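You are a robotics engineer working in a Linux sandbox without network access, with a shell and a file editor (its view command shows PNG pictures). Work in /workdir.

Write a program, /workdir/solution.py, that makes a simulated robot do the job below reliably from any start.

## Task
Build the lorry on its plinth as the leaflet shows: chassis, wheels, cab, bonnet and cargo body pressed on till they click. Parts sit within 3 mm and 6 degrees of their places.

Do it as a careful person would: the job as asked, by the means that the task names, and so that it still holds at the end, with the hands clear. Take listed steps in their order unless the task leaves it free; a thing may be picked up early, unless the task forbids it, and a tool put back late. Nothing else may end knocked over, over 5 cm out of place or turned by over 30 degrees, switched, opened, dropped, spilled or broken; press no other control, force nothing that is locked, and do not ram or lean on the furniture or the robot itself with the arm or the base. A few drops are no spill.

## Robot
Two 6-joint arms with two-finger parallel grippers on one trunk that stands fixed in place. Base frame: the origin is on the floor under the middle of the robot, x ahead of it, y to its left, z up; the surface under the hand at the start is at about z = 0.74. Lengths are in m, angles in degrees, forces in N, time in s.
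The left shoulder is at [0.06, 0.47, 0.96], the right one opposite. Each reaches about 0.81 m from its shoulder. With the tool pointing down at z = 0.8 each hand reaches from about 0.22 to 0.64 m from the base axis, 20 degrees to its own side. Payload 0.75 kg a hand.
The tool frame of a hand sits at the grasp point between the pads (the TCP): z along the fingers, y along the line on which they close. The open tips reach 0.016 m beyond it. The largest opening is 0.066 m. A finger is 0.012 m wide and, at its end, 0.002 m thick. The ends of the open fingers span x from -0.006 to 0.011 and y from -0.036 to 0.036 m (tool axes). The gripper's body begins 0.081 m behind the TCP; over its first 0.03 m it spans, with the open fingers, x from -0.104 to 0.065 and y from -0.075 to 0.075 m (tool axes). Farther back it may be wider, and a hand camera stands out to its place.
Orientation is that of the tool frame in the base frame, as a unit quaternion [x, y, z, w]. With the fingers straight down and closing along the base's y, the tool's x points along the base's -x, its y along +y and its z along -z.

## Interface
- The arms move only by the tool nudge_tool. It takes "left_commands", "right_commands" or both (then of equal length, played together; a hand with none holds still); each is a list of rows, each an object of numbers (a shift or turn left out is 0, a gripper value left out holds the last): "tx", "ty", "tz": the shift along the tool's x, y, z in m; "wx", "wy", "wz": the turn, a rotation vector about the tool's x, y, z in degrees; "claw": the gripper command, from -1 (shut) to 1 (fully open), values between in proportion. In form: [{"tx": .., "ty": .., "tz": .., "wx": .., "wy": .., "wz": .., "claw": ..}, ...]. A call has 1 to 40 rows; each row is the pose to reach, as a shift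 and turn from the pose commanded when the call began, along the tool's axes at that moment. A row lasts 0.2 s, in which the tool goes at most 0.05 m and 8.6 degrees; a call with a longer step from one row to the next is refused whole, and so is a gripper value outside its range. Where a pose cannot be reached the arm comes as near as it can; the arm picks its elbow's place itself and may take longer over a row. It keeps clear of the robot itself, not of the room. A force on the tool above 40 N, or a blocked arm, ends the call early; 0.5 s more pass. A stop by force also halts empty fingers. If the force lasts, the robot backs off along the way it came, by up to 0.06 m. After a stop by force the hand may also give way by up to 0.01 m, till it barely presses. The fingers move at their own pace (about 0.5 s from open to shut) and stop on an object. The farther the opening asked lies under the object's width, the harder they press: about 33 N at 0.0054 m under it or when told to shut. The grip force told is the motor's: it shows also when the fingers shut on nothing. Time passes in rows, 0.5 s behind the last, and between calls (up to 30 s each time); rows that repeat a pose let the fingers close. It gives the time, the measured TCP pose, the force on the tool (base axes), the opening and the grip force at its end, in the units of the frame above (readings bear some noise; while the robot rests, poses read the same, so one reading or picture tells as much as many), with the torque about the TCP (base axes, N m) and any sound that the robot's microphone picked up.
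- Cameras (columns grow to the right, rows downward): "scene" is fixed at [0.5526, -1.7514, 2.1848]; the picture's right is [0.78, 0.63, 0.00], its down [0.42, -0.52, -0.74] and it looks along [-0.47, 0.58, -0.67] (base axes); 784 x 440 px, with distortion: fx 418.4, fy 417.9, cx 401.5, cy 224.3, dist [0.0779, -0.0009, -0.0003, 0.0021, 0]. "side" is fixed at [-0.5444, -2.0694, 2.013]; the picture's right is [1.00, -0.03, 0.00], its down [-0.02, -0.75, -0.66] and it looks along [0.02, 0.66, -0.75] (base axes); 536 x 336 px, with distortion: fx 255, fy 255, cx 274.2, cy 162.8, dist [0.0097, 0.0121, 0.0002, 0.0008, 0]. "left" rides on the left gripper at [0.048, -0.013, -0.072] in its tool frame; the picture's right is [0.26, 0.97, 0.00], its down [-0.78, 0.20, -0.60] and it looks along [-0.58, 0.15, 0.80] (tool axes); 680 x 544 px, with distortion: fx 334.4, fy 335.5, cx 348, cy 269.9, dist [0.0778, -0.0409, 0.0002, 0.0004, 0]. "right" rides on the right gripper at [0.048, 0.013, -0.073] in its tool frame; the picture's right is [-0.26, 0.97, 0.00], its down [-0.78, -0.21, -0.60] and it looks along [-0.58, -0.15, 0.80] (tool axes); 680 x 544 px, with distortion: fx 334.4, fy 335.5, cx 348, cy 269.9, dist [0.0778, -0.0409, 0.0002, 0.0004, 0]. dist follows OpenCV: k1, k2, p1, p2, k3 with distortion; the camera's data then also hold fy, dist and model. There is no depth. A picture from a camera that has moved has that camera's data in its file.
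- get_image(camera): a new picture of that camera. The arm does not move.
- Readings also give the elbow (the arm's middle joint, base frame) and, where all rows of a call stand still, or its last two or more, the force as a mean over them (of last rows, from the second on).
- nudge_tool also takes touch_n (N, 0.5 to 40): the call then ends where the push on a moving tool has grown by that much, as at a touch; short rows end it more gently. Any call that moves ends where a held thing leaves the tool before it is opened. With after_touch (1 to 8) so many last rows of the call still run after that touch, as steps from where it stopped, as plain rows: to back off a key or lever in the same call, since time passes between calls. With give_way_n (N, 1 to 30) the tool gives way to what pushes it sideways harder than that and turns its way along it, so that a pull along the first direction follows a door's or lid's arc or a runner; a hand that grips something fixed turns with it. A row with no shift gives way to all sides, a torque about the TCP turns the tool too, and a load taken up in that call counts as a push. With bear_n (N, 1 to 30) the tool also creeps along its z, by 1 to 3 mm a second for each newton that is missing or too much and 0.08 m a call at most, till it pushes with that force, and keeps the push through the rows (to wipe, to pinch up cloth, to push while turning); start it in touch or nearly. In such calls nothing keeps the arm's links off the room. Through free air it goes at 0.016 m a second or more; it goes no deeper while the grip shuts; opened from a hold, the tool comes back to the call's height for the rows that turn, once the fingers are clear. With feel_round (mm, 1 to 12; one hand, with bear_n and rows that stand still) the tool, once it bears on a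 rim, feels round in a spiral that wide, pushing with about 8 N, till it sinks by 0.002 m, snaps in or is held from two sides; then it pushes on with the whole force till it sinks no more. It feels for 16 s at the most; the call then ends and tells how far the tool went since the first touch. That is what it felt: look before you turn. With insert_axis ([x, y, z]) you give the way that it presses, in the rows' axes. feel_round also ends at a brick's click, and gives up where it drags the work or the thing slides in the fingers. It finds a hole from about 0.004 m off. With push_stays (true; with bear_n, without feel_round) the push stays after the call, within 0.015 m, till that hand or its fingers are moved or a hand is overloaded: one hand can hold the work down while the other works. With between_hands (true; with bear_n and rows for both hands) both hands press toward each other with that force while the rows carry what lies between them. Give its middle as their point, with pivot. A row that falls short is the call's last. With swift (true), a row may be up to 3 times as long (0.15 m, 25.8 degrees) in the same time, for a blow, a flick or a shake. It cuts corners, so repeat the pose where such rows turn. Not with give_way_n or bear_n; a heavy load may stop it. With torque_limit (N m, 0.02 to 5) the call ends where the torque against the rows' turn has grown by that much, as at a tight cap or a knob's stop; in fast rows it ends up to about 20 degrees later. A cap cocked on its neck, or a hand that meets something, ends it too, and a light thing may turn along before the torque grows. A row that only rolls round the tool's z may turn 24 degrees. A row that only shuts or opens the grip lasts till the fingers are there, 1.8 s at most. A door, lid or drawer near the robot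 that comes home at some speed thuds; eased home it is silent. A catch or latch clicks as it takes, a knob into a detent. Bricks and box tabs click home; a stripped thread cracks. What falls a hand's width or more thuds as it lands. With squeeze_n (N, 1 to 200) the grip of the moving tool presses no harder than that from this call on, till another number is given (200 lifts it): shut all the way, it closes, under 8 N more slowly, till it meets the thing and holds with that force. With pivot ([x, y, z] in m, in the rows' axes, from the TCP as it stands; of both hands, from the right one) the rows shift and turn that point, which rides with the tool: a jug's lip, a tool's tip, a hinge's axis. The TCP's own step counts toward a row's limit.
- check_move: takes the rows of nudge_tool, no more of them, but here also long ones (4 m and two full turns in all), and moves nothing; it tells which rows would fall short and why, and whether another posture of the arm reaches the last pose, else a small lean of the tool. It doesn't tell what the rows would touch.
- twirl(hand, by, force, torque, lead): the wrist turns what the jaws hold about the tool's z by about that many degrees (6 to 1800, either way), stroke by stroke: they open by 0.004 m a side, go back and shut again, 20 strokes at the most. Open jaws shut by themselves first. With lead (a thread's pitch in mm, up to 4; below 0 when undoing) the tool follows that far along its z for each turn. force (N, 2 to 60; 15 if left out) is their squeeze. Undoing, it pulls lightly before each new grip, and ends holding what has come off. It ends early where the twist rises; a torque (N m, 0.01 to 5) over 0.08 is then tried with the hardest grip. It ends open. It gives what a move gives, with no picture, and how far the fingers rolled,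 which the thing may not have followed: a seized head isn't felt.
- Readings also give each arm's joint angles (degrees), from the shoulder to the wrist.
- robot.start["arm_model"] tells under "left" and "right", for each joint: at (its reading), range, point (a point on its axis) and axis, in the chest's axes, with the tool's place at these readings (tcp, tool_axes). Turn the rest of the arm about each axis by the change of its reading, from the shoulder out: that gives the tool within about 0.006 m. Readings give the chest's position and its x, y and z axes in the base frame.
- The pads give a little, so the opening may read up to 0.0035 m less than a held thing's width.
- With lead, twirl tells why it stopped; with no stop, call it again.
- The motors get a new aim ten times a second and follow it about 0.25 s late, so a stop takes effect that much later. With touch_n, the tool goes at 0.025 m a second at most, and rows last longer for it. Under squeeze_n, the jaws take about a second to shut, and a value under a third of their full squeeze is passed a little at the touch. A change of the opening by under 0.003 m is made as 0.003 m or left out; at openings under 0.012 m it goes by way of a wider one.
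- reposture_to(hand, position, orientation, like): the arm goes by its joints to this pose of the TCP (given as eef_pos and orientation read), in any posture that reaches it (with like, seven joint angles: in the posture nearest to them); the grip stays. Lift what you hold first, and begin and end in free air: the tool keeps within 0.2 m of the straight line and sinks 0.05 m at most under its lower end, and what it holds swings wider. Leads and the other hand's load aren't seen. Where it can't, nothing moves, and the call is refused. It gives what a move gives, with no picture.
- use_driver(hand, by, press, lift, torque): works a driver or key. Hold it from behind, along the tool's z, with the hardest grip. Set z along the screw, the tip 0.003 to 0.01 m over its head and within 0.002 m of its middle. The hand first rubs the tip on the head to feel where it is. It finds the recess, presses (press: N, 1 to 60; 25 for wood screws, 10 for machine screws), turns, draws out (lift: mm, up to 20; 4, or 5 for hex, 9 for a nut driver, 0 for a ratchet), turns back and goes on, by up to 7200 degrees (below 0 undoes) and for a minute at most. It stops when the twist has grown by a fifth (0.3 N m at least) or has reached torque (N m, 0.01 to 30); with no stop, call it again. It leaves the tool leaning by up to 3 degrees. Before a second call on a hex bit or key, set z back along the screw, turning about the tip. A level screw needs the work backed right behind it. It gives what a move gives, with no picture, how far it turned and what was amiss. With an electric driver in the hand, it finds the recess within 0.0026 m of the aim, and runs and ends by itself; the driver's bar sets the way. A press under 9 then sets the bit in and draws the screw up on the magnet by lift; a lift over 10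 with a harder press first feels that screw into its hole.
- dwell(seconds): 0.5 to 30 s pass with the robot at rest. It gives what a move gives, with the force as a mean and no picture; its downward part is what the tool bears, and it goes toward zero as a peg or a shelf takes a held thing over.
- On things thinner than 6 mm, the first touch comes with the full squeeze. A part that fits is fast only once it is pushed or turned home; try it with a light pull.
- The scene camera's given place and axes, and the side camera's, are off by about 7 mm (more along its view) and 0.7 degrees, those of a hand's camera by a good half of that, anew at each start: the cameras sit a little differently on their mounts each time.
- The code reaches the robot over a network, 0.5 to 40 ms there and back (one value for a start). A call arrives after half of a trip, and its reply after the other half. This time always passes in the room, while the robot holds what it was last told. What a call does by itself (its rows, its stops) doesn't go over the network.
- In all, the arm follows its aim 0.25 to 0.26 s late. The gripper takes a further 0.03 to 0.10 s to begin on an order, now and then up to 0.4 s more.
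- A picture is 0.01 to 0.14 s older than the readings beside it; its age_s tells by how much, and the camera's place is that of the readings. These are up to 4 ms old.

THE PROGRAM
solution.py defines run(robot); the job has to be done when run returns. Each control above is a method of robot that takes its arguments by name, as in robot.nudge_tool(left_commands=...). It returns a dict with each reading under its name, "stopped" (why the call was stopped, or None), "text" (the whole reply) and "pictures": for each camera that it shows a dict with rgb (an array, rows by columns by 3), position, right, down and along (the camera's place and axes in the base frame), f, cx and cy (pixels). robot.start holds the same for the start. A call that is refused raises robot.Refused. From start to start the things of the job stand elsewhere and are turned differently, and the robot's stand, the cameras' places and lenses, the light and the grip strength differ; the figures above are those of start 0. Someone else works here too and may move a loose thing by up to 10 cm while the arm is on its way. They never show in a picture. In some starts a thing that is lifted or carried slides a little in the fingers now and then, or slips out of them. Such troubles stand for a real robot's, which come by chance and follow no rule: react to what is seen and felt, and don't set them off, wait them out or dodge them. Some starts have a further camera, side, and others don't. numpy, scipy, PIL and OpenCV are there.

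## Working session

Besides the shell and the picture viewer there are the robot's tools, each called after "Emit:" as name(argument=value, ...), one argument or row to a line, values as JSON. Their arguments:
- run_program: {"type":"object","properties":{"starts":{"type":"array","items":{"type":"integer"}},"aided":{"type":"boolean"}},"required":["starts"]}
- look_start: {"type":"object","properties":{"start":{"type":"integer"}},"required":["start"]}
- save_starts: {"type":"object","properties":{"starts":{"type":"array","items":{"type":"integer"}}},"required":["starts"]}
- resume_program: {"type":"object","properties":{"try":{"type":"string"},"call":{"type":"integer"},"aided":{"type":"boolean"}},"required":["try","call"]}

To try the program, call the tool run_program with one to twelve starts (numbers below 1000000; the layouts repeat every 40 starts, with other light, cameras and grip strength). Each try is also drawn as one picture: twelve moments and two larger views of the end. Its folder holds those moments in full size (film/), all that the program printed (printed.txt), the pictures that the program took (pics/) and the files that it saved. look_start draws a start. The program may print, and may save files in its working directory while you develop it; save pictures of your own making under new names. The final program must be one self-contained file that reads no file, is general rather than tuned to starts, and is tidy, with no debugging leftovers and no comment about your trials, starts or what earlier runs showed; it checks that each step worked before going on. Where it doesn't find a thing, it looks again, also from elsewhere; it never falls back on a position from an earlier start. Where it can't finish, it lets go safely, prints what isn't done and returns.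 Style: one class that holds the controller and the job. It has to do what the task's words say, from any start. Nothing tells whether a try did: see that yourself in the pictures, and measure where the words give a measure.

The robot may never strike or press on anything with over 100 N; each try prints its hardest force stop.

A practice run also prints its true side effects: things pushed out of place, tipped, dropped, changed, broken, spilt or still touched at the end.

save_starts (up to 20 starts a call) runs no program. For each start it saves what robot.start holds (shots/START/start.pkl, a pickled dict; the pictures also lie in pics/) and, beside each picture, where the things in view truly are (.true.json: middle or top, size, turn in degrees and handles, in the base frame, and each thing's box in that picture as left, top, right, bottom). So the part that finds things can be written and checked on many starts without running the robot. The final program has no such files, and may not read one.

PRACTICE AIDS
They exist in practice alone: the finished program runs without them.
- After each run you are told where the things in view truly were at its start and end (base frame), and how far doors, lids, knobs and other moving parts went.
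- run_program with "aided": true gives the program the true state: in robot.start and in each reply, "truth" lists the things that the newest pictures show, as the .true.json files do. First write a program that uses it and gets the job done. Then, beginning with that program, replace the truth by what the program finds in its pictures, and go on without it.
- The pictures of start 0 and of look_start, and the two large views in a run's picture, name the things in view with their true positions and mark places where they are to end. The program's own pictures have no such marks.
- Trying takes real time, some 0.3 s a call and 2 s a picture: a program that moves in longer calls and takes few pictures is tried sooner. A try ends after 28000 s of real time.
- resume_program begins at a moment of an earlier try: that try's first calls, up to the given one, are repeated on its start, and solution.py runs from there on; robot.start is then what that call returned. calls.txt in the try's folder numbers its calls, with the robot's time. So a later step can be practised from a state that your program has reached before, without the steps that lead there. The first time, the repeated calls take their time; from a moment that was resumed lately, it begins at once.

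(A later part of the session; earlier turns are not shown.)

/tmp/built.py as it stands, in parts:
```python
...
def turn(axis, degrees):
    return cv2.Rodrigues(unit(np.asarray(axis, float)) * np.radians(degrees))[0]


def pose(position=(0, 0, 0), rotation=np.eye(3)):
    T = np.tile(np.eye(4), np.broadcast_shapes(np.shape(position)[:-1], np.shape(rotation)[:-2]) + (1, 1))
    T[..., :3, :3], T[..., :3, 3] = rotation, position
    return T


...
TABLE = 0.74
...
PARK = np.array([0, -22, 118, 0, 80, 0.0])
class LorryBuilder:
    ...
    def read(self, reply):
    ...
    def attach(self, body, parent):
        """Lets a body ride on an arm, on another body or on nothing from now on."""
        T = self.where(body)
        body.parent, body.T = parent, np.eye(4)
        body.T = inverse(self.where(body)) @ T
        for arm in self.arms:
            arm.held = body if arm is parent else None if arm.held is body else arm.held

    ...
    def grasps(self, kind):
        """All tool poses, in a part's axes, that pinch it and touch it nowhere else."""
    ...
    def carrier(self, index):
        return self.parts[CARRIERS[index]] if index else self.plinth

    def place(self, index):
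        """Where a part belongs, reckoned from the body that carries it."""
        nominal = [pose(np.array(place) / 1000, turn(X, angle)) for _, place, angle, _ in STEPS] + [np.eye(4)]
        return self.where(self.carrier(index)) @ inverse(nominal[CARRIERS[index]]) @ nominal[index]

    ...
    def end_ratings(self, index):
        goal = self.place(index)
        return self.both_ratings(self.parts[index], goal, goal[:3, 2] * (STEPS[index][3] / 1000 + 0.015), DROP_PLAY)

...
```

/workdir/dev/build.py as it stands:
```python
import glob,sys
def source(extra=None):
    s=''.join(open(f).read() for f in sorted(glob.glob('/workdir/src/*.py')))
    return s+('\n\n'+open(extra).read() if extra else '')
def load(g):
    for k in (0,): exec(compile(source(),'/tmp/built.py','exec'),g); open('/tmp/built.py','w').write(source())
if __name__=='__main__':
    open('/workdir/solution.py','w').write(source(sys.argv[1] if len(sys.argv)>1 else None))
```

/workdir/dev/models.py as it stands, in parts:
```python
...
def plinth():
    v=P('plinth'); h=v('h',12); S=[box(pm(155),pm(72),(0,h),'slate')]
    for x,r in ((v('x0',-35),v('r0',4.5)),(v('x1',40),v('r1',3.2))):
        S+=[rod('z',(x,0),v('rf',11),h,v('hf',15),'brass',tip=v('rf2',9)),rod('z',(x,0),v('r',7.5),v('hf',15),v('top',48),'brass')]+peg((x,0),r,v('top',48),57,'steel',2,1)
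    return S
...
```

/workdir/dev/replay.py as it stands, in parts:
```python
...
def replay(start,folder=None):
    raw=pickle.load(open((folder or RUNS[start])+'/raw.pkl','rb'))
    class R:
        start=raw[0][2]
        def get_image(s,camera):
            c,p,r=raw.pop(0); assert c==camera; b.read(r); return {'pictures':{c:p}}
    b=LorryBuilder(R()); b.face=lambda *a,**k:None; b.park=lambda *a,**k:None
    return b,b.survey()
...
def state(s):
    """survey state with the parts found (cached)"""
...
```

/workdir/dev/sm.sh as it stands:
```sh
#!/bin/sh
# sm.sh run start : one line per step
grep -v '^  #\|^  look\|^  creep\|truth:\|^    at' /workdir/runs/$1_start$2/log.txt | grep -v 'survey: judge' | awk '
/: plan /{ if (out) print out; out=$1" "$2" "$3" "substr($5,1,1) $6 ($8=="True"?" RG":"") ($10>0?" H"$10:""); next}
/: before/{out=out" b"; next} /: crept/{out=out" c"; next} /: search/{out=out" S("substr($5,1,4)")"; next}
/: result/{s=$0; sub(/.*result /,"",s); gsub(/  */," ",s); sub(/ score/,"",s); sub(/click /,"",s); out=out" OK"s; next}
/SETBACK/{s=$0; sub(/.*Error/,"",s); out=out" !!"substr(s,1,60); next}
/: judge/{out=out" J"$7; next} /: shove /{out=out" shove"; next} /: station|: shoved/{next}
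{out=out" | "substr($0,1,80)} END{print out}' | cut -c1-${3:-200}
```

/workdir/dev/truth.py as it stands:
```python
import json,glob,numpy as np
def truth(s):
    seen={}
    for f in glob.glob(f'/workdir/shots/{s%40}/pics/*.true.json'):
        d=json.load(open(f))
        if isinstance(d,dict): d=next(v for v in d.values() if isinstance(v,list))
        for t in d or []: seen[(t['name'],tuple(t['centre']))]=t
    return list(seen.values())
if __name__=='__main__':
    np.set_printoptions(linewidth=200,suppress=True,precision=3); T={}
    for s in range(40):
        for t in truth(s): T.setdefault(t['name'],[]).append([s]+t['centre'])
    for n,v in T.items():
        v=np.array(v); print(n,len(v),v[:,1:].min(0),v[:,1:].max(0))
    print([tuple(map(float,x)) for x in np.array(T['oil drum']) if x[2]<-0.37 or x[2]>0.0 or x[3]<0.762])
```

```bash
cd /workdir; sed -i 's/(\$8=="True"?" RG":"")/($8=="True"?" RG":"") ($10>0?" H"$10:"")/' dev/sm.sh; for s in 1 24 2 13 27 6 3 5 11; do echo "== $s"; sh dev/sm.sh 025 $s 330; done
```

```text
== 1
97 0 chassis: l0.6 b c OK[0.5 0.3 0.6] 0.64 True 
182 15 cargo: l1.5 b c OK[1. 0.2 1.1] 0.59 True 
278 18 wheel: r6.6 RG
332 18 wheel: l2.4 S(whee) S(whee) b S(whee) c OK[0.2 1.7 0.4] 0.49 False 
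== 24
 shove
198 0 chassis: l0.7 !!('stopped in row 5 (left hand): the held thing left the tool JTrue JTrue
301 0 chassis: l0.7 b c OK[0.4 0.6 0.5] 0.62 True 
369 15 cargo: l1.5 b c OK[0.6 0. 1.4] 0.64 True  JTrue |   520 17 drum: ends -0.29 
520 17 drum: r5.4 H1 !!('the drum is not where it was')  JTrue JTrue |   639 17 drum: ends -0.29 
639 17 drum: r5.4 H1 !!('the drum is not where it was')  JTrue JTrue |   757 17 drum: ends -0.33 
757 17 drum: r5.4 H1 S(drum) S(drum) S(drum) S(drum) b S(drum) c OK[0.7 1. 2.9] 0.47 False  shove
988 19 tailgate: r7.7 H1 S(plin) b S(tail) c S(tail) OK[0.3 0.2 1.5] 0.41 False  shove
== 2
97 0 chassis: l0.4 b c OK[0.4 0.4 0.5] 0.67 True 
182 5 radiator: l4.9 H1 b c OK[0.6 0.3 2.4] 0.56 False 
== 13
95 0 chassis: l0.7 b c OK[0.4 0.4 0.9] 0.65 True 
185 7 cab: l7.3 H1 !!('the cab is not where it was')  JTrue JTrue
284 7 cab: linf !!('no way to grasp the cab')  JTrue
333 7 cab: linf !!('no way to grasp the cab')  JTrue
382 7 cab: linf !!('no way to grasp the cab')  JTrue
430 7 cab: linf !!('no way to grasp the cab')  | Traceback (most recent call last): |   File "solution.py", line 2138, in attempt |     action() |     ~~~~~~^^ |   File "solution.py", line 2165, in <lambda> |     if not self.persist(lambda: self.fit(index), lambda: body.fitted, 6): |                                 ~~~~~~~~^^^^^
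== 27
99 0 chassis: l0.8 b c OK[0.2 0.9 0.4] 0.63 True 
191 7 cab: l6.6 H1 !!('stopped in row 5 (left hand): the held thing left the tool JFalse JFalse JFalse JFalse !!('the cab is nowhere to be seen')  JFalse JFalse JTrue JTrue
561 7 cab: r2.7 b c OK[0.2 0.8 0.3] 0.59 True 
688 9 steering: l7.1 H1 S(stee) S(stee) b S(stee) c S(stee) OK[ 0.3 -0.1 2.1] 0.29 False 
== 6
 shove
194 0 chassis: l0.5 b c OK[0.1 0.3 0.7] 0.66 True 
264 15 cargo: l1.1 S(carg) b c OK[1.1 0.4 0.5] 0.60 True  JTrue |   458 17 drum: ends 0.48 
458 17 drum: r6.0 H1 S(drum) S(drum) b S(drum) c S(drum) OK[0.9 1. 3. ] 0.38 False  shove
== 3
100 0 chassis: l0.3 b c OK[0.5 0.5 0.4] 0.65 True 
238 1 wheel: l1.9 b c OK[0.3 1.4 0.3] 0.52 True 
442 2 wheel: l0.6 S(whee) S(plin) S(whee) b S(whee) c S(whee) OK[1.4 1.4 0.7] 0.48 True 
574 3 wheel: r1.3 b c OK[0.1 0.1 0.3] 0.57 True 
699 4 wheel: r1.0 b S(whee) c S(whee) OK[0.4 0.2 0.3] 0.54 True 
== 5
97 0 chassis: l0.3 b c OK[0.6 0.1 0.7] 0.67 True 
203 1 wheel: l1.0 b c OK[0.6 0. 0.7] 0.62 True 
323 2 wheel: l0.4 b c OK[ 0.4 -0. 0.7] 0.63 True 
439 3 wheel: r1.3 b c OK[0.7 0.2 0.5] 0.54 True 
557 4 wheel: r1.5 b c S(whee) OK[1.1 1.7 1.1] 0.46 True 
== 11
 shove
201 0 chassis: l1.3 b c OK[0.7 0.2 0.7] 0.64 True 
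261 15 cargo: r4.7 H1 b c OK[0.5 0.3 0.7] 0.59 True  shove shove shove shove S(plin) shove shove S(plin) shove S(from) shove shove shove
```

```bash
cd /workdir; grep -v '^  #' runs/025_start11/log.txt | tail -75 | cut -c1-170
```

```text
  look [78] tool [-0.1  0.  -0.2] plinth [-0.9 -0.3  0.1] left:0.42/170 righ:0.60/201 plin:0.73/1112 engi:0.60/119 bonn:0.59/306 stee:0.46/79 roof:0.65/108
  look [79] tool [ 0.3 -0.3 -0.5] plinth [-0.1  0.1  0. ] left:0.82/222 righ:0.56/341 plin:0.58/1282 whee:0.49/147 whee:0.51/146 engi:0.47/231 roof:0.68/61 drum:0.59/75 d
  675 19 tailgate: shoved [ 42.9 -11.4  -0. ] [ 0.   0.  -4.9]
  675 19 tailgate: station [-43.7   7.7   0. ] [-0.  -0.   4.9]
  675 19 tailgate: shove plinth [-43.7   7.7   0. ] [-0.  -0.   4.9]
  look [80] tool [-0.8  0.2 -1. ] plinth [ 0.1 -0.1  0.1] left:0.78/78 righ:0.60/92 plin:0.58/776 wind:0.44/117 roof:0.58/78 drum:0.49/71 drum:0.59/91 whee:0.42/88 tail:0
  look [81] tool [-0.6  0.1 -0.3] plinth [ 0. -0.  0.] left:0.76/52 righ:0.36/86 plin:0.50/811 wind:0.48/102
  look [82] tool [-0.3  0.1 -0.2] plinth [-0. -0. -0.] righ:0.68/175 plin:0.54/789
  look [83] tool [-0.3  0.   0.3] plinth [-0. -0.  0.] righ:0.50/139 plin:0.52/543
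  look [84] tool [ 1.  -1.  -1.9] plinth [ 6.9 -8.4 -5. ] left:0.45/167 righ:0.60/218 plin:0.35/1092 chas:0.28/906 engi:0.63/113 bonn:0.61/326 stee:0.47/51 roof:0.66/111 
  744 19 tailgate: search plinth from 0.28 [0. 0. 0.] [0. 0. 0.]
  look [85] tool [-0.2  0.  -0.5] plinth [-6.3 -0.1  0. ] left:0.44/166 righ:0.62/218 plin:0.28/876 chas:0.21/725 engi:0.62/113 bonn:0.60/326 stee:0.44/55 roof:0.63/112 c
  look [86] tool [-0.3 -0.2 -0.4] plinth [1.  0.4 0.2] left:0.82/151 righ:0.60/217 plin:0.17/1271 chas:0.14/927 whee:0.50/149 carg:0.09/538 drum:0.60/53
  look [87] tool [ 0.  -0.   0.1] plinth [ 2.  -0.4  0.2] left:0.83/151 righ:0.61/284 plin:0.56/1007 whee:0.49/149 drum:0.60/58 drum:0.65/53
  look [88] tool [-2.1  0.6  0.3] plinth [-0.2 -0.2 -0.1] left:0.71/85 righ:0.65/378 plin:0.73/973 engi:0.55/132 bonn:0.60/300 wind:0.48/58 roof:0.65/222 drum:0.61/80 dru
  778 19 tailgate: shoved [ 40.6 -11.2   0. ] [ 0.  -0.  -4.9]
  778 19 tailgate: station [-41.4   7.7  -0. ] [-0.   0.   4.9]
  778 19 tailgate: shove plinth [-41.4   7.7  -0. ] [-0.   0.   4.9]
  look [89] tool [-1.   0.4 -1. ] plinth [ 0.1 -0.2  0.1] left:0.76/77 righ:0.56/105 plin:0.59/766 wind:0.43/114 roof:0.56/75 drum:0.51/68 drum:0.58/91 whee:0.42/89 tail:
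  look [90] tool [-0.3 -0.  -0.1] plinth [ 0.  -0.1  0. ] left:0.75/53 righ:0.34/89 plin:0.51/804 wind:0.45/109
  look [91] tool [-0.2  0.  -0.3] plinth [-0. -0. -0.] righ:0.67/173 plin:0.53/793
  look [92] tool [-0.2 -0.1  0.6] plinth [-0. -0.  0.] righ:0.52/137 plin:0.53/543
  look [93] tool [ 0.7 -0.5 -0.1] plinth [ 5.  -8.2 -5. ] left:0.41/166 righ:0.59/210 plin:0.36/1048 chas:0.29/867 engi:0.63/113 bonn:0.61/306 stee:0.45/69 roof:0.65/110 
  look [94] tool [-0.1  0.  -0.4] plinth [-0.  -0.7 -0. ] left:0.42/166 righ:0.59/204 plin:0.72/1136 engi:0.62/113 bonn:0.59/305 stee:0.45/69 roof:0.65/110
  look [95] tool [ 0.6 -0.5 -0.2] plinth [-0.1  0.   0. ] left:0.82/224 righ:0.56/339 plin:0.58/1285 whee:0.49/148 whee:0.51/147 engi:0.46/216 roof:0.69/57 drum:0.59/74 d
  865 19 tailgate: shoved [ 38.7 -11.2  -0. ] [ 0.  0. -5.]
  865 19 tailgate: station [-39.5   7.8   0. ] [-0. -0.  5.]
  865 19 tailgate: shove plinth [-39.5   7.8   0. ] [-0. -0.  5.]
  look [96] tool [-1.   0.2 -1.1] plinth [ 0.1 -0.1  0.1] left:0.79/80 righ:0.56/104 plin:0.58/764 wind:0.44/117 roof:0.59/73 drum:0.50/72 drum:0.60/91 whee:0.45/82 tail:
  look [97] tool [-0.1  0.2 -0.1] plinth [ 0. -0.  0.] left:0.76/54 righ:0.32/91 plin:0.51/809 wind:0.46/110
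  look [98] tool [-0.2  0.4 -0.3] plinth [-0. -0. -0.] righ:0.70/172 plin:0.54/806
  look [99] tool [-0.3 -0.   0.2] plinth [-0. -0.  0.] righ:0.51/137 plin:0.53/540
  look [100] tool [ 0.8 -0.7  0.3] plinth [ 2.5 -7.9 -5.1] left:0.45/165 righ:0.58/200 plin:0.37/1025 chas:0.29/847 engi:0.63/118 bonn:0.58/307 stee:0.45/65 roof:0.67/108
  934 19 tailgate: search plinth from 0.28 [0. 0. 0.] [0. 0. 0.]
  look [101] tool [-0.2  0.1 -0.1] plinth [-6.6  0.  -0.1] left:0.50/165 righ:0.61/201 plin:0.28/850 chas:0.20/705 engi:0.61/115 bonn:0.58/306 stee:0.44/66 roof:0.64/108 
  look [102] tool [ 0.1 -0.9 -0.4] plinth [ 0.7  0.4 -0. ] left:0.82/142 righ:0.61/208 plin:0.16/1270 chas:0.13/923 whee:0.50/154 carg:0.07/537 drum:0.65/47
  look [103] tool [0. 0. 0.] plinth [ 2.8 -0.6  0. ] left:0.82/142 righ:0.60/281 plin:0.56/994 whee:0.50/154 drum:0.58/51 drum:0.67/47
  look [104] tool [-1.8  0.6  0.3] plinth [-0.3 -0.1 -0.1] left:0.70/88 righ:0.66/380 plin:0.73/993 engi:0.57/135 bonn:0.57/298 wind:0.48/61 roof:0.65/219 drum:0.60/79 dr
  967 19 tailgate: shoved [ 36.4 -10.8   0. ] [ 0.   0.  -5.1]
  967 end: shove plinth [39.6 13.2  0. ] [-0.   0.  -4.8]
  look [105] tool [-1.1  0.3 -1. ] plinth [-0.  -0.1  0.1] left:0.66/60 righ:0.55/167 plin:0.59/822 wind:0.41/114 drum:0.46/67 drum:0.59/83 whee:0.53/45 tail:0.53/48
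  look [106] tool [-0.3  0.2  0.1] plinth [ 0.  -0.1  0. ] left:0.58/44 righ:0.27/86 plin:0.50/802 wind:0.47/86 drum:0.34/46
  look [107] tool [-0.2  0.1  0. ] plinth [ 0.  -0.1 -0. ] righ:0.68/72 plin:0.58/804 cab:0.69/282 bonn:0.47/181 stee:0.44/112
  look [108] tool [-0.1  0.4  0.1] plinth [-0. -0.  0.] righ:0.73/50 plin:0.53/642 cab:0.74/147 stee:0.43/50
  look [109] tool [ 1.4 -0.4 -0.1] plinth [-12.8  -2.6   0.7] left:0.50/208 righ:0.63/198 plin:0.41/1028 chas:0.35/818 engi:0.58/101 cab:0.59/456 stee:0.47/95 wind:0.55/1
 1027 end: search plinth from 0.25 [0. 0. 0.] [0. 0. 0.]
  look [110] tool [ 0.1 -0.1 -0. ] plinth [-2.4  0.5 -1.3] left:0.54/208 righ:0.64/197 plin:0.25/1018 chas:0.16/836 engi:0.59/99 cab:0.58/456 stee:0.48/96 wind:0.58/99 ro
  look [111] tool [ 0.  -1.   0.2] plinth [-2.   0.2  0.3] left:0.81/116 righ:0.59/250 plin:0.15/1244 chas:0.11/899 whee:0.48/137 whee:0.52/141 bonn:0.59/55 carg:0.04/467
  look [112] tool [ 0.1  0.2 -0.1] plinth [ 1.9 -1.2 -1. ] left:0.81/116 righ:0.59/319 plin:0.57/897 whee:0.48/137 whee:0.48/141 bonn:0.66/54 drum:0.63/76 drum:0.67/66 wh
  look [113] tool [ 0.3  0.8 -0.2] plinth [-0.1 -0.2 -0.1] left:0.65/217 righ:0.55/190 plin:0.69/1335 whee:0.47/117 whee:0.54/149 radi:0.58/122 engi:0.50/117 bonn:0.60/30
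 1049 end: shoved [-33.1  -2.5  -0.1] [-0.  -0.   0.8]
 1049 end: shove plinth [33.1  2.   0.1] [ 0.   0.  -0.8]
  look [114] tool [-1.6  0.1 -1.2] plinth [ 0.3 -0.   0.1] left:0.49/78 righ:0.54/96 plin:0.57/833 wind:0.43/113 roof:0.55/67 drum:0.51/74 drum:0.58/82 whee:0.46/55 tail:
  look [115] tool [ 0.1  0.4 -0. ] plinth [-0.  -0.1  0. ] left:0.53/59 righ:0.36/78 plin:0.51/790 wind:0.45/95 drum:0.36/48
  look [116] tool [-0.3  0.3  0.1] plinth [-0.  0. -0.] righ:0.49/173 plin:0.53/883
  look [117] tool [-0.4 -0.   0.3] plinth [-0. -0. -0.] righ:0.43/116 plin:0.49/568
  look [118] tool [ 0.9 -0.4 -0.4] plinth [-26.1  -1.6   0.5] left:0.47/208 righ:0.64/203 plin:0.47/1047 chas:0.42/836 engi:0.60/97 cab:0.58/456 stee:0.48/94 wind:0.58/10
  look [119] tool [ 0.6 -0.6 -0.6] plinth [-0.1  0.1  0.1] left:0.81/238 righ:0.56/335 plin:0.41/1239 chas:0.43/892 whee:0.47/148 whee:0.48/149 engi:0.51/230 roof:0.67/69
 1124 end: shoved [-26.2  -1.5  -0. ] [ 0.  -0.   0.5]
 1124 end: shove plinth [26.2  1.3  0. ] [-0.   0.  -0.5]
  look [120] tool [-1.  0. -1.] plinth [ 0.2 -0.1  0.1] left:0.72/83 righ:0.53/120 plin:0.36/795 chas:0.37/619 wind:0.43/104 roof:0.59/65 carg:0.38/82 drum:0.54/75 drum:0
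  look [121] tool [ 0.4 -0.1 -0.4] plinth [-0.  -0.1  0. ] left:0.66/65 righ:0.28/85 plin:0.34/788 chas:0.31/626 wind:0.39/103 carg:0.39/71 drum:0.42/41 whee:0.35/45
  look [122] tool [-2.4 -0.5 -0.3] plinth [-0.1  0.  -0. ] righ:0.48/162 plin:0.44/876
  look [123] tool [-1.5  0.4  0.4] plinth [-0. -0. -0.] righ:0.42/118 plin:0.43/562 chas:0.41/370
  look [124] tool [ 0.9 -0.4  0. ] plinth [-29.9  -1.3   0.4] left:0.50/217 righ:0.63/198 plin:0.70/1038 engi:0.56/97 cab:0.60/456 stee:0.45/101 wind:0.57/101 roof:0.63/2
  look [125] tool [ 0.5 -0.4 -0.6] plinth [0.1 0.1 0.1] left:0.82/241 righ:0.57/326 plin:0.59/1237 whee:0.50/148 whee:0.49/148 engi:0.51/229 roof:0.66/62 drum:0.64/76 dru
 1194 end: shoved [-29.8  -1.2   0. ] [0.  0.  0.5]
 1194 end: shove right mat [60.4 -0.8 -0.2] [ 0.1 -0.1  0. ]
  look [126] tool [-1.1  0.9  1.7] plinth [-0.1  0.  -0. ] righ:0.60/237 plin:0.30/149 wind:0.52/141 drum:0.61/104 tail:0.54/92
  look [127] tool [-0.4  0.4  0. ] plinth [-0.  0. -0.] righ:0.60/225 wind:0.54/97 drum:0.61/61 tail:0.50/74
  look [128] tool [0.8 1.  0.4] plinth [-0. -0.  0.] righ:0.76/338 whee:0.52/215 roof:0.62/49 drum:0.67/47
  look [129] tool [0.2 0.2 0.1] plinth [-0. -0. -0.] righ:0.72/346 whee:0.52/353
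  look [130] tool [-0.   0.8 -0.3] plinth [-0. -0. -0.] righ:0.57/630 plin:0.64/173
  look [131] tool [-0.5  0.3  0. ] plinth [ 0. -0. -0.] left:0.79/45 righ:0.55/947 plin:0.64/915 radi:0.54/42 engi:0.54/85 bonn:0.50/211 stee:0.47/54 seat:0.60/50
 1272 end: shoved [1.1 0.6 0. ] [ 0.  -0.   0.4]
```

```bash
cd /workdir; awk '/185 7 cab: plan/,/284 7 cab/' runs/025_start13/log.txt | cut -c1-230; awk '/520 17 drum: plan/,/SETBACK/' runs/025_start24/log.txt | cut -c1-230
```

```text
  185 7 cab: plan left 7.3 regrasp False hands 1 [ 5.6 54.1 18. ] [ 80.9 -46.7 -46.7]
  #103 nudge_ r n19 [ 364.   102.8 -250.3] F[0.6 0.1 0.4] w65.9 g0 head pan, tilt: [6.2, 51.4]
  #104 nudge_ l n2 [0. 0. 0.] F[ 1.1 -1.7  0. ] w48.3 g0 head pan, tilt: [6.2, 51.4]
  #105 nudge_ l n35 [-42.6 287.8  32.8] F[-1.8  1.   2.2] w48.3 g0 head pan, tilt: [6.2, 51.4]
  look [27] tool [-0.5  0.6 -0.3] plinth [ 0.1 -0.  -0. ] left:0.71/83 engi:0.41/60 cab:0.05/516 bonn:0.62/497 stee:0.49/174
  202 7 cab: SETBACK RuntimeError('the cab is not where it was') 
    at attempt><lambda>>fit>seize>fail
  #109 nudge_ l n10 [ -1.5  -0.1 -44.8] F[ 0.  -1.   0.2] w48.3 g0 head pan, tilt: [6.2, 51.4]
  #110 nudge_ l n30 [ -11.8 -179.7 -200.5] F[ 0.9 -0.2  1. ] w48.3 g0 head pan, tilt: [6.2, 51.4]
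  #111 nudge_ l n2 [0. 0. 0.] F[-0.1  0.3 -1.3] w65.9 g0 head pan, tilt: [6.2, 51.4]
  #112 nudge_ l n11 [-200.  -141.    74.4] F[-2.8  1.4 -1. ] w65.9 g0 head pan, tilt: [6.2, 51.4]
  look [28] tool [-0.2  0.3 -0. ] plinth [-0.1  0.   0.1] left:0.80/213 plin:0.36/142 stee:0.50/134 seat:0.58/204 tank:0.53/132
  #115 nudge_ l n33 [ 27.  107.8  27.2] F[ 0.2 -0.3 -0.6] w65.9 g0 head pan, tilt: [6.2, 51.4]
  look [29] tool [-0.5 -0.3 -0.3] plinth [-0.1  0.   0. ] left:0.65/439 righ:0.55/88 plin:0.57/442 whee:0.28/153 whee:0.37/178 radi:0.53/157 engi:0.47/137 bonn:0.49/561 stee:0.23/136 seat:0.51/156 wind:0.46/43 roof:0.50/98 tank:0.
  #118 nudge_ l n40 [ 20.5  94.4 109.7] F[-4.4  1.8 -0.7] w65.9 g0 head pan, tilt: [6.2, 51.4]
  #119 nudge_ l n24 [-63.3   4.  -41.4] F[ 5.1 -3.2  0.9] w65.9 g0 head pan, tilt: [6.2, 51.4]
  look [30] tool [0.2 0.2 0.1] plinth [-0. -0. -0.] left:0.70/373 plin:0.47/73 whee:0.64/130 whee:0.46/154 radi:0.62/101 engi:0.55/118 bonn:0.54/438 stee:0.41/125 tank:0.58/205
  242 7 cab: judge cab found True sure False at [535.4 379.4 778.1] up [10. -0.  0.] | 6643(c6128 s0.65 n1486) 2679(c4019 s0.36 n1420) 2419(c4551 s0.31 n1107) 1915(c4183 s0.27 n1828) 
  #122 nudge_ l n2 [0. 0. 0.] F[ 2.7 -0.7 -0.8] w65.9 g0 head pan, tilt: [6.2, 51.4]
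  #123 nudge_ l n32 [-93.7 -94.6  86.7] F[ 3.  -0.6  0.3] w65.9 g0 head pan, tilt: [6.2, 51.4]
  look [31] tool [ 0.2 -0.1 -0.2] plinth [ 0. -0. -0.] left:0.72/174 whee:0.36/54 bonn:0.50/218 stee:0.50/196 seat:0.56/208 tank:0.47/184
  #126 nudge_ l n33 [28.  63.8 20. ] F[ 0.5 -0.6 -0.3] w65.9 g0 head pan, tilt: [6.2, 51.4]
  look [32] tool [-0.2 -0.5 -0.3] plinth [-0.1  0.   0. ] left:0.64/521 plin:0.58/593 whee:0.29/140 whee:0.44/291 radi:0.49/185 engi:0.46/147 bonn:0.48/667 stee:0.23/160 seat:0.43/194 tank:0.55/192
  #129 nudge_ l n40 [13.7 84.6 47.4] F[-4.2  1.5 -0.8] w65.9 g0 head pan, tilt: [6.2, 51.4]
  #130 nudge_ l n21 [-44.1  10.1  -6.1] F[-2.7  2.4 -0.4] w65.9 g0 head pan, tilt: [6.2, 51.4]
  look [33] tool [0.2 0.1 0.2] plinth [ 0. -0.  0.] left:0.74/254 whee:0.42/107 radi:0.52/81 engi:0.55/174 bonn:0.57/643 stee:0.44/167 seat:0.49/181 seat:0.52/118 tank:0.48/121
  284 7 cab: judge cab found True sure True at [535.3 379.5 778.1] up [10. -0.  0.] | 12305(c11682 s0.64 n1821) 3162(c7589 s0.25 n1493) 2626(c7535 s0.21 n2545) 2246(c6963 s0.19 n1670) 
  520 17 drum: plan right 5.4 regrasp False hands 1 [12.   0.   7.4] [ -0. -90.  -0.]
  #281 nudge_ r n2 [0. 0. 0.] F[-0.2 -0.1  0.4] w51.8 g0 head pan, tilt: [13.1, 40.5]
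  #282 nudge_ r n35 [ 4.8  5.8 10.3] F[-1.9 -2.2 -0.8] w51.8 g0 head pan, tilt: [13.1, 40.5]
  look [61] tool [ 0.2 -0.2 -0.2] plinth [ 0.  -0.1  0. ] righ:0.57/275 plin:0.43/398 roof:0.51/247 drum:0.52/141 drum:0.44/170
  #285 nudge_ r n5 [ 0.6  1.6 25.6] F[-2.  -1.4  0.4] w51.8 g0 head pan, tilt: [13.1, 40.5]
  look [62] tool [ 0.2  0.3 -0.1] plinth [ 0. -0.  0.] righ:0.47/126 plin:0.44/363 roof:0.57/146 drum:0.38/73 drum:0.39/200
  #288 nudge_ r n4 [ 0.3  0.9 20. ] F[-1.7 -1.8  0.3] w51.8 g0 head pan, tilt: [13.1, 40.5]
  #289 nudge_ r n3 [ 0.3 -0.  -0. ] F[-2.2 -2.1 -0.6] w51.8 g0 head pan, tilt: [13.1, 40.5]
  #290 nudge_ r n3 [ 0.2  0.2 -0.1] F[2.4 2.4 0.3] w51.8 g0 head pan, tilt: [13.1, 40.5]
  #291 nudge_ r n3 [-0.4 -0.3  0.2] F[-0.4  0.5  0. ] w51.8 g0 head pan, tilt: [13.1, 40.5]
  look [63] tool [-1.6 -0.7  1.1] plinth [-0.  0.  0.] righ:0.12/89 plin:0.56/331 roof:0.46/88 drum:0.19/236
  554 17 drum: SETBACK RuntimeError('the drum is not where it was') 
```

```bash
cd /workdir; grep -c "head pan" runs/024_start*/log.txt runs/025_start*/log.txt | tr '\n' ' '; grep 'shove\|station' runs/025_start11/log.txt | head -20; awk '/675 19 tailgate: shove plinth/,/look \[84\]/' runs/025_start11/log.txt | cut -c1-150; python3 - <<'EOF'
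import pickle
c=pickle.load(open('/workdir/runs/025_start11/calls.pkl','rb')); print(c[5][3]['text']); print(c[5][3].keys())
EOF
```

```text
runs/024_start1/log.txt:0 runs/024_start2/log.txt:0 runs/024_start20/log.txt:0 runs/024_start24/log.txt:312 runs/024_start3/log.txt:210 runs/024_start5/log.txt:0 runs/024_start6/log.txt:0 runs/024_start7/log.txt:0 runs/024_start9/log.txt:0 runs/025_start1/log.txt:0 runs/025_start11/log.txt:0 runs/025_start13/log.txt:73 runs/025_start2/log.txt:0 runs/025_start24/log.txt:299 runs/025_start27/log.txt:0 runs/025_start3/log.txt:208 runs/025_start5/log.txt:0 runs/025_start6/log.txt:0    98 survey: shove right mat [-60.    0.4   0. ] [0. 0. 0.]
  201 survey: shoved [-0.8  0.1 -0. ] [ 0.  -0.  -0.1]
  419 19 tailgate: station [-76.6 -11.3  -0.2] [-0.   0.   9.6]
  419 19 tailgate: shove plinth [-76.6 -11.3  -0.2] [-0.   0.   9.6]
  508 19 tailgate: shoved [ 47.5 -11.4  -0. ] [ 0.   0.  -4.8]
  508 19 tailgate: station [-48.3   7.4   0. ] [-0.  -0.   4.8]
  508 19 tailgate: shove plinth [-48.3   7.4   0. ] [-0.  -0.   4.8]
  592 19 tailgate: shoved [ 44.9 -11.5  -0. ] [ 0.   0.  -4.8]
  592 19 tailgate: station [-45.7   7.6   0. ] [-0.  -0.   4.8]
  592 19 tailgate: shove plinth [-45.7   7.6   0. ] [-0.  -0.   4.8]
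  675 19 tailgate: shoved [ 42.9 -11.4  -0. ] [ 0.   0.  -4.9]
  675 19 tailgate: station [-43.7   7.7   0. ] [-0.  -0.   4.9]
  675 19 tailgate: shove plinth [-43.7   7.7   0. ] [-0.  -0.   4.9]
  778 19 tailgate: shoved [ 40.6 -11.2   0. ] [ 0.  -0.  -4.9]
  778 19 tailgate: station [-41.4   7.7  -0. ] [-0.   0.   4.9]
  778 19 tailgate: shove plinth [-41.4   7.7  -0. ] [-0.   0.   4.9]
  865 19 tailgate: shoved [ 38.7 -11.2  -0. ] [ 0.  0. -5.]
  865 19 tailgate: station [-39.5   7.8   0. ] [-0. -0.  5.]
  865 19 tailgate: shove plinth [-39.5   7.8   0. ] [-0. -0.  5.]
  967 19 tailgate: shoved [ 36.4 -10.8   0. ] [ 0.   0.  -5.1]
  675 19 tailgate: shove plinth [-43.7   7.7   0. ] [-0.  -0.   4.9]
  #377 nudge_ l n2 [0. 0. 0.] F[-1.   0.5  0.2] w0.0 g26 
  #378 nudge_ l n17 [-134.5 -343.7  241.8] F[-0.7  0.1  0.3] w0.0 g26 
  look [80] tool [-0.8  0.2 -1. ] plinth [ 0.1 -0.1  0.1] left:0.78/78 righ:0.60/92 plin:0.58/776 wind:0.44/117 roof:0.58/78 drum:0.49/71 drum:0.59/91
  #381 nudge_ l n5 [ 1.  19.5 24.1] F[-0.5  1.7 -0.7] w0.0 g26 
  #382 nudge_ l n3 [-0.2 -0.2 -0.2] F[-1.5 -0.9  0.1] w0.0 g26 
  #383 nudge_ l n3 [-0.  -0.2 -0.2] F[ 2.1 -0.6  0. ] w0.0 g26 
  #384 nudge_ l n3 [-0.1 -0.2 -0.2] F[-0.1  1.1 -0.7] w0.0 g26 
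  look [81] tool [-0.6  0.1 -0.3] plinth [ 0. -0.  0.] left:0.76/52 righ:0.36/86 plin:0.50/811 wind:0.48/102
  #387 nudge_ l n3 [-0.4 -3.6  2.6] F[0.  0.4 0.1] w0.0 g26 
  #388 nudge_ r n2 [0. 0. 0.] F[ 0.3 -0.2  0. ] w0.0 g25 
  #389 nudge_ r n21 [-139.2  420.2  246.6] F[-0.4 -0.3  0.3] w0.0 g26 
  look [82] tool [-0.3  0.1 -0.2] plinth [-0. -0. -0.] righ:0.68/175 plin:0.54/789
  #392 nudge_ r n5 [  1.3 -14.   26.7] F[-1.3 -1.1 -1.1] w0.0 g26 
  look [83] tool [-0.3  0.   0.3] plinth [-0. -0.  0.] righ:0.50/139 plin:0.52/543
  #395 nudge_ r n3 [0.9 3.6 1.5] F[-0.1 -0.2  0.4] w0.0 g25 
  #396 nudge_ r n3 [-0.2 -0.1  0. ] F[-1.3 -1.8 -0.5] w0.0 g25 
  #397 nudge_ l n3 [  2.5 -10.4   4.8] F[-1.8  8.5  0.3] w0.0 g26 r n3 [ 8.5 11.2  2. ] F[ 0.1 -8.7  2.3] w0.0 g25 
  #398 nudge_ l n3 [  4.6 -14.1   6.4] F[-1.9 19.1 -0.3] w0.0 g26 r n3 [12.8 15.3  2.4] F[ -1.9 -21.7   1.4] w0.0 g25 
  #399 nudge_ l n13 [55.2 -2.6  6.6] F[ 2.7 15.1  0. ] w0.0 g26 r n13 [45.2 -1.   0.6] F[  7.6 -17.5   1.4] w0.0 g25 
  #400 nudge_ l n3 [-14.7  20.2 -12. ] F[ 0.4  0.4 -1.1] w0.0 g26 r n3 [-26.2 -27.9  -8.6] F[ 0.8 -2.1 -1.3] w0.0 g25 
  #402 nudge_ l n3 [ 0.6  4.1 -3.3] F[ 1.3 -0.5 -0.8] w0.0 g26 
  #403 nudge_ l n5 [ -0.8 -21.3 -21. ] F[-0.7  1.   0. ] w0.0 g26 
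  #405 nudge_ r n3 [-0.7 -4.8 -2.5] F[0.4 2.2 2.2] w0.0 g25 
  #406 nudge_ r n5 [ -0.9  15.6 -25.5] F[-1.3 -0.4 -1. ] w0.0 g26 
  #407 nudge_ l n18 [ 115.4   88.8 -404.6] F[ 0.4  0.  -0.9] w0.0 g26 
  #408 nudge_ r n20 [  95.2 -246.2 -425. ] F[ 0.  -0.4  0.1] w0.0 g26 
  #409 nudge_ l n2 [0. 0. 0.] F[-1.7 -0.4 -1.4] w65.9 g0 
  #410 nudge_ l n19 [ -85.2 -425.5   21.2] F[-2.3  2.2 -1.5] w65.9 g0 
  look [84] tool [ 1.  -1.  -1.9] plinth [ 6.9 -8.4 -5. ] left:0.45/167 righ:0.60/218 plin:0.35/1092 chas:0.28/906 engi:0.63/113 bonn:0.61/326 stee:0.
time: 20.4
left_eef_pos: [0.4635, 0.4345, 1.0001]
left_orientation: [0.896, -0.201, 0.366, 0.15]
left_force: [0.6, 0.4, -1.0]
left_mean force: [-0.16, -0.19, -0.82]
left_ft_torque: [0.01, -0.04, 0.06]
left_gripper_width: 0.0659
left_grip_force: 0.1
left_joint angles: [-9.4, -8.0, 0.0, 123.3, 51.9, 40.1, 111.5]
left_elbow: [0.077, 0.4731, 1.265]
right_eef_pos: [0.3156, -0.4692, 1.0245]
right_orientation: [0.001, 1.0, 0.001, 0.022]
right_force: [1.7, 0.2, 0.2]
right_mean force: [1.82, 0.27, 0.32]
right_ft_torque: [0.0, 0.1, -0.02]
right_gripper_width: 0.0659
right_grip_force: 0.0
right_joint angles: [0.1, -20.8, 0.0, 118.0, 0.1, 80.3, 0.1]
right_elbow: [0.009, -0.47, 1.2619]
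chest position: [-0.0, 0.0, 0.96]
chest axes: [[1.0, 0.0, 0.0], [0.0, 1.0, 0.0], [0.0, 0.0, 1.0]]
dict_keys(['stopped', 'text', 'time', 'left_eef_pos', 'left_orientation', 'left_force', 'left_mean force', 'left_ft_torque', 'left_gripper_width', 'left_grip_force', 'left_joint angles', 'left_elbow', 'right_eef_pos', 'right_orientation', 'right_force', 'right_mean force', 'right_ft_torque', 'right_gripper_width', 'right_grip_force', 'right_joint angles', 'right_elbow', 'chest position', 'chest axes'])
```

```bash
cd /workdir; for f in runs/02[2-5]_start*/log.txt; do awk -v f=$f '/: shove /{print f, $0; n=0} / l n[0-9]+ .* r n[0-9]+ /{n++; if(n==2||n==3) print substr($0,1,130)} /shoved/{print}' $f; done | cut -c1-140 | grep -v "^--" | head -120
```

```text
runs/024_start20/log.txt   549 4 wheel: shove plinth [-92.6   4.2  -0.1] [ 0.  -0.1 -5.5]
  #443 nudge_ l n3 [  4.9 -13.8   5.3] F[-2.4 18.9 -1.5] w0.0 g25 r n3 [-15.  -16.5  -1.4] F[  4.1 -16.2   4.6] w0.0 g24 
  #444 nudge_ l n23 [88.4  4.7  4.8] F[-1.   0.6 -0.4] w0.0 g26 r n23 [-101.     8.9  -11. ] F[ 0.1  0.4 -0.6] w0.0 g25 
  648 4 wheel: shoved [82.5 10.3  0. ] [-0.   0.   2.8]
runs/024_start20/log.txt   648 4 wheel: shove plinth [-82.9  -6.4  -0. ] [ 0.  -0.  -2.8]
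  #490 nudge_ l n3 [  5.1 -13.6   5.6] F[-0.6 17.9  0.7] w0.0 g25 r n3 [15.5 14.9  0.3] F[ -4.  -21.9  -3.9] w0.0 g25 
  #491 nudge_ l n21 [83.1 -4.2 11.5] F[-1.1  0.5 -0.8] w0.0 g26 r n21 [ 85.7 -24.8  -2.3] F[ 1.3  2.1 -0.8] w0.0 g24 
  740 4 wheel: shoved [73.5  8.7 -0. ] [-0.   0.   2.6]
runs/024_start20/log.txt   740 4 wheel: shove plinth [-73.8  -5.4  -0. ] [ 0.  -0.  -2.6]
  #534 nudge_ l n3 [  4.9 -13.3   5.3] F[-3.6 20.1  0. ] w0.0 g26 r n3 [14.8 14.5  0.1] F[ -1.2 -21.4  -0.7] w0.0 g24 
  #535 nudge_ l n19 [74.7 -3.6 10.3] F[ 0.3 -0.1 -0.8] w0.0 g26 r n19 [ 77.7 -21.6  -1.5] F[-0.6  0.3 -1.4] w0.0 g25 
  829 4 wheel: shoved [61.9  6.  -0. ] [-0.   0.   1.9]
runs/024_start20/log.txt   959 end: shove plinth [27.1  2.1  0.1] [-0.  -0.   4.9]
  #701 nudge_ l n3 [  4.8 -12.9   5.1] F[-0.7 19.   0.2] w0.0 g25 r n3 [13.9 14.1 -0.2] F[ -1.1 -19.7  -3.5] w0.0 g26 
  #702 nudge_ l n10 [-27.7  -2.9  -2.8] F[-2.5 20.7 -0.9] w0.0 g25 r n10 [-41.7   2.4  -4.4] F[ -3.  -12.7  -1.2] w0.0 g26 
 1043 end: shoved [-25.2  -1.   -0. ] [ 0.   0.  -4.4]
runs/024_start20/log.txt  1043 end: shove plinth [25.  3.  0.] [-0.  -0.   4.4]
  #744 nudge_ l n3 [  4.9 -12.9   5.1] F[ 1.2 16.6  0.4] w0.0 g25 r n3 [ 15.8 -11.   -4.4] F[  2.  -19.7   2.4] w0.0 g26 
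  #745 nudge_ l n9 [-26.   -0.3  -4.4] F[-5.2 20.  -0.3] w0.0 g25 r n9 [-1.2 37.5  5. ] F[  2.8 -13.9  -1.1] w0.0 g26 
 1119 end: shoved [-10.2  -2.   -0. ] [ 0.   0.  -4.5]
runs/024_start24/log.txt    92 survey: shove right mat [-40.    0.1   0. ] [0. 0. 0.]
  #63 nudge_ l n3 [-12.2  11.8  -3. ] F[-2.8 21.5  3.9] w0.0 g25 r n3 [-3.9  8.3  2.5] F[ -1.  -18.9   0.2] w0.0 g26 head pan, til
  #64 nudge_ l n12 [-44.8  -6.9  -0.4] F[ 6.1 15.   1.5] w0.0 g24 r n12 [38.1 18.  10.1] F[  3.1 -19.    2.7] w0.0 g26 head pan, t
  188 survey: shoved [ 1.9 -0.9  0. ] [ 0.  -0.  -0.6]
runs/024_start6/log.txt    95 survey: shove right mat [-40.   -0.5  -0. ] [0. 0. 0.]
  #64 nudge_ l n3 [15.7 -9.2 -4.1] F[ 2.9 17.   5.6] w0.0 g25 r n3 [-3.9  9.5  2.5] F[ -3.7 -19.    1.7] w0.0 g26 
  #65 nudge_ l n12 [42.  17.2 -5.9] F[ 3.2 15.9  3.1] w0.0 g24 r n12 [39.4 15.7  9.2] F[ -1.  -16.6  -3.3] w0.0 g26 
  191 survey: shoved [-0.8 -0.6  0. ] [ 0.  -0.  -0.3]
runs/025_start11/log.txt    98 survey: shove right mat [-60.    0.4   0. ] [0. 0. 0.]
  #66 nudge_ l n3 [ 10.9 -15.7  -5.4] F[ 1.6 15.6  1.7] w0.0 g26 r n3 [-5.7 10.8  3. ] F[ -1.  -17.1   0.3] w0.0 g26 
  #67 nudge_ l n17 [ 61.4   0.1 -22.2] F[ 3.1 16.   0. ] w0.0 g25 r n17 [55.6 29.8 12. ] F[  1.2 -19.7   1.4] w0.0 g26 
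  201 survey: shoved [-0.8  0.1 -0. ] [ 0.  -0.  -0.1]
runs/025_start11/log.txt   419 19 tailgate: shove plinth [-76.6 -11.3  -0.2] [-0.   0.   9.6]
  #275 nudge_ l n3 [  5.6 -16.5   5.8] F[-0.7 19.2 -1.1] w0.0 g26 r n3 [11.2 14.6  1.1] F[ -3.7 -19.8  -0.1] w0.0 g26 
  #276 nudge_ l n20 [ 85.9 -23.8  36.2] F[ 5.9 18.7  0.6] w0.0 g26 r n20 [ 63.7 -29.7 -15.9] F[  3.8 -14.6  -1.3] w0.0 g25 
  508 19 tailgate: shoved [ 47.5 -11.4  -0. ] [ 0.   0.  -4.8]
runs/025_start11/log.txt   508 19 tailgate: shove plinth [-48.3   7.4   0. ] [-0.  -0.   4.8]
  #315 nudge_ l n3 [  4.7 -14.3   6.5] F[ 2.7 18.  -0.1] w0.0 g26 r n3 [13.1 15.5  2.5] F[  1.6 -16.6  -1.1] w0.0 g25 
  #316 nudge_ l n14 [59.3 -3.3  7. ] F[ 4.1 14.5  0. ] w0.0 g25 r n14 [49.4 -2.2 -0.1] F[  6.7 -18.5   1.8] w0.0 g25 
  592 19 tailgate: shoved [ 44.9 -11.5  -0. ] [ 0.   0.  -4.8]
runs/025_start11/log.txt   592 19 tailgate: shove plinth [-45.7   7.6   0. ] [-0.  -0.   4.8]
  #356 nudge_ l n3 [  4.6 -14.2   6.4] F[-3.6 20.7 -2.4] w0.0 g25 r n3 [12.9 15.4  2.5] F[ -2.5 -19.1   2.1] w0.0 g25 
  #357 nudge_ l n14 [57.  -2.8  6.7] F[ 3.  16.3  0.5] w0.0 g26 r n14 [47.  -1.5  0.3] F[  9.2 -15.5   0.3] w0.0 g25 
  675 19 tailgate: shoved [ 42.9 -11.4  -0. ] [ 0.   0.  -4.9]
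runs/025_start11/log.txt   675 19 tailgate: shove plinth [-43.7   7.7   0. ] [-0.  -0.   4.9]
  #398 nudge_ l n3 [  4.6 -14.1   6.4] F[-1.9 19.1 -0.3] w0.0 g26 r n3 [12.8 15.3  2.4] F[ -1.9 -21.7   1.4] w0.0 g25 
  #399 nudge_ l n13 [55.2 -2.6  6.6] F[ 2.7 15.1  0. ] w0.0 g26 r n13 [45.2 -1.   0.6] F[  7.6 -17.5   1.4] w0.0 g25 
  778 19 tailgate: shoved [ 40.6 -11.2   0. ] [ 0.  -0.  -4.9]
runs/025_start11/log.txt   778 19 tailgate: shove plinth [-41.4   7.7  -0. ] [-0.   0.   4.9]
  #448 nudge_ l n3 [  4.5 -14.    6.3] F[-0.2 18.3  0.2] w0.0 g24 r n3 [12.7 15.2  2.4] F[ -4.  -21.5   3.5] w0.0 g24 
  #449 nudge_ l n13 [53.1 -2.3  6.3] F[ 3.6 14.3  0.1] w0.0 g24 r n13 [43.2 -0.4  1. ] F[  6.7 -17.1   0.2] w0.0 g25 
  865 19 tailgate: shoved [ 38.7 -11.2  -0. ] [ 0.  0. -5.]
runs/025_start11/log.txt   865 19 tailgate: shove plinth [-39.5   7.8   0. ] [-0. -0.  5.]
  #490 nudge_ l n3 [  4.5 -14.    6.2] F[-1.  18.8 -0.8] w0.0 g25 r n3 [12.6 15.1  2.3] F[ -3.4 -22.2   3.9] w0.0 g25 
  #491 nudge_ l n13 [51.3 -2.2  6.2] F[ 2.9 15.7  0.1] w0.0 g26 r n13 [41.4 -0.   1.2] F[  4.7 -20.3   1.6] w0.0 g25 
  967 19 tailgate: shoved [ 36.4 -10.8   0. ] [ 0.   0.  -5.1]
runs/025_start11/log.txt   967 end: shove plinth [39.6 13.2  0. ] [-0.   0.  -4.8]
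  #537 nudge_ l n3 [  3.6 -12.3   4.8] F[ 0.7 20.9  5.4] w0.0 g23 r n3 [ 5.6 14.6  5.3] F[ -0.8 -20.1   0.2] w0.0 g25 
  #538 nudge_ l n13 [-48.1  24.  -24.1] F[-2.6 10.4 -1.8] w0.0 g23 r n13 [-41.3  13.3   7.9] F[ -4.4 -21.2   3.1] w0.0 g25 
 1049 end: shoved [-33.1  -2.5  -0.1] [-0.  -0.   0.8]
runs/025_start11/log.txt  1049 end: shove plinth [33.1  2.   0.1] [ 0.   0.  -0.8]
  #586 nudge_ l n3 [  4.4 -12.7   5.9] F[-0.6 19.   2.4] w0.0 g26 r n3 [ 9.7 13.4  0.6] F[ -1.3 -18.5   1. ] w0.0 g25 
  #587 nudge_ l n11 [-39.3   5.8  -8.9] F[-0.8 14.3  0.2] w0.0 g26 r n11 [-39.5   5.1   0.7] F[ -7.8 -19.7  -0.4] w0.0 g25 
 1124 end: shoved [-26.2  -1.5  -0. ] [ 0.  -0.   0.5]
runs/025_start11/log.txt  1124 end: shove plinth [26.2  1.3  0. ] [-0.   0.  -0.5]
  #624 nudge_ l n3 [  4.6 -13.    6.2] F[-2.  22.2  1.5] w0.0 g25 r n3 [ 9.7 13.6  0.6] F[  1.2 -18.8  -3.1] w0.0 g26 
  #625 nudge_ l n10 [-32.5   4.6  -7.9] F[-1.7 15.6  0.6] w0.0 g25 r n10 [-33.9   3.2  -0.7] F[ -8.6 -21.    0.9] w0.0 g25 
 1194 end: shoved [-29.8  -1.2   0. ] [0.  0.  0.5]
runs/025_start11/log.txt  1194 end: shove right mat [60.4 -0.8 -0.2] [ 0.1 -0.1  0. ]
  #667 nudge_ l n3 [ 10.6 -12.6  -3.8] F[-0.1 20.8  0.2] w0.0 g26 r n3 [-0.9  8.7  3.4] F[ -1.2 -17.7   0.6] w0.0 g25 
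  #668 nudge_ l n17 [-63.8  -6.3   8. ] F[ 0.7 13.6  3.9] w0.0 g25 r n17 [-62.4  -3.7 -16.1] F[ -1.1 -17.5  -0.2] w0.0 g25 
 1272 end: shoved [1.1 0.6 0. ] [ 0.  -0.   0.4]
runs/025_start24/log.txt    95 survey: shove right mat [-40.    0.1   0. ] [0. 0. 0.]
  #66 nudge_ l n3 [-12.2  11.8  -3. ] F[ 1.1 17.6  0.1] w0.0 g24 r n3 [-3.9  8.4  2.5] F[  0.5 -18.7   4.4] w0.0 g23 head pan, til
  #67 nudge_ l n12 [-44.7  -7.   -0.4] F[ 4.3 19.1  3.2] w0.0 g25 r n12 [38.1 17.9 10. ] F[  2.3 -20.1   0.3] w0.0 g24 head pan, t
  198 survey: shoved [ 1.7 -0.1  0. ] [ 0.  -0.   0.2]
runs/025_start24/log.txt   898 19 tailgate: shove plinth [-86.4  -0.2   0.2] [-0.1  0.   0. ]
  #475 nudge_ l n3 [  4.3 -14.3   3.4] F[-2.5 20.5  0.4] w0.0 g24 r n3 [ 5.2 13.6  5.1] F[ -2.7 -21.7   0.2] w0.0 g26 head pan, ti
  #476 nudge_ l n22 [86.  -1.6 26. ] F[ 8.3 17.9  3.9] w0.0 g24 r n22 [88.2 13.5 16.7] F[  4.7 -17.7   2.2] w0.0 g26 head pan, til
  988 19 tailgate: shoved [75.1  1.  -0.1] [ 0.  -0.   0.8]
runs/025_start24/log.txt  1102 end: shove right mat [39.1 -0.1 -0.2] [ 0.   0.  -0.1]
  #624 nudge_ l n3 [11.1 -7.6 -5.1] F[ 0.3 18.5  3.3] w0.0 g25 r n3 [-0.6  6.9  1.8] F[ -0.1 -20.2  -1.5] w0.0 g25 head pan, tilt:
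  #625 nudge_ l n12 [-39.8 -20.4   5.9] F[-1.6 15.5  3.4] w0.0 g25 r n12 [-37.9   2.7 -17.9] F[  1.2 -17.9  -3.5] w0.0 g25 head pa
 1193 end: shoved [1.  0.4 0. ] [ 0.  -0.   0.3]
runs/025_start6/log.txt    96 survey: shove right mat [-40.   -0.5  -0. ] [0. 0. 0.]
  #62 nudge_ l n3 [15.7 -9.2 -4.1] F[ 1.2 17.4  0.6] w0.0 g24 r n3 [-3.9  9.4  2.5] F[ -0.5 -17.   -2.6] w0.0 g26 
  #63 nudge_ l n12 [41.9 17.2 -6. ] F[ 3.2 17.3  2.6] w0.0 g24 r n12 [39.2 15.9  9.3] F[ -1.3 -17.2   0.3] w0.0 g26 
  194 survey: shoved [ 1.1 -1.2  0. ] [ 0.  -0.  -0.5]
runs/025_start6/log.txt   583 end: shove right mat [39.2  2.4  0.1] [ 0.  -0.   0.5]
  #429 nudge_ l n3 [  9.6 -13.6  -4.4] F[ 1.1 18.2 -0.4] w0.0 g25 r n3 [-3.1  7.5  1.9] F[ -1.7 -17.2  -0.6] w0.0 g26 
  #430 nudge_ l n12 [-43.7   2.3   5. ] F[ 1.  13.9  3. ] w0.0 g25 r n12 [-40.9 -14.6  -9.1] F[  0.9 -17.5  -4.8] w0.0 g25 
  672 end: shoved [1.9 1.4 0. ] [ 0.  -0.   0.2]
```

```bash
cd /workdir; cat > /tmp/p5.py <<'EOF'
exec(open('/workdir/dev/replay.py').read())
b=state(3)
for a in b.arms: a.q=PARK.copy(); a.calibration[:]=0
for p in b.parts: p.found=False
for m in b.mats: m.found=False
home=b.plinth.T.copy()
HOVER=float(sys.argv[1])
for i,p in enumerate(b.parts):
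    if i in (1,2,3,4,10,11,14,18,19):
      for y,yaw in ((0.03,0),(0.055,0),(0.055,8),(0.08,0),(0.12,0)):
        row=[]
        for x in (0.345,0.365,0.385,0.405,0.425,0.445):
          b.plinth.T=pose((x,y,TABLE),turn(Z,yaw))
          r=b.end_ratings(i); row.append('%4.1f/%4.1f'%tuple((k.costs+p.form.grasps.costs).min() for k in r))
        print(i,p.kind.ljust(8),y,yaw,'\t','  '.join(row),flush=True)
    p.T=b.place(i); p.found=True; b.attach(p,b.carrier(i)); p.fitted=True
EOF
(dev/py /tmp/p5.py 0.02 > /tmp/o2.txt &); dev/py /tmp/p5.py 0.045 > /tmp/o1.txt; sleep 3; cat /tmp/o1.txt; grep "^1[0149]" /tmp/o2.txt
```

```text
Still running in the background as job /tmp/bash_jobs.1000/56d76f924220 (pid 14373).
```

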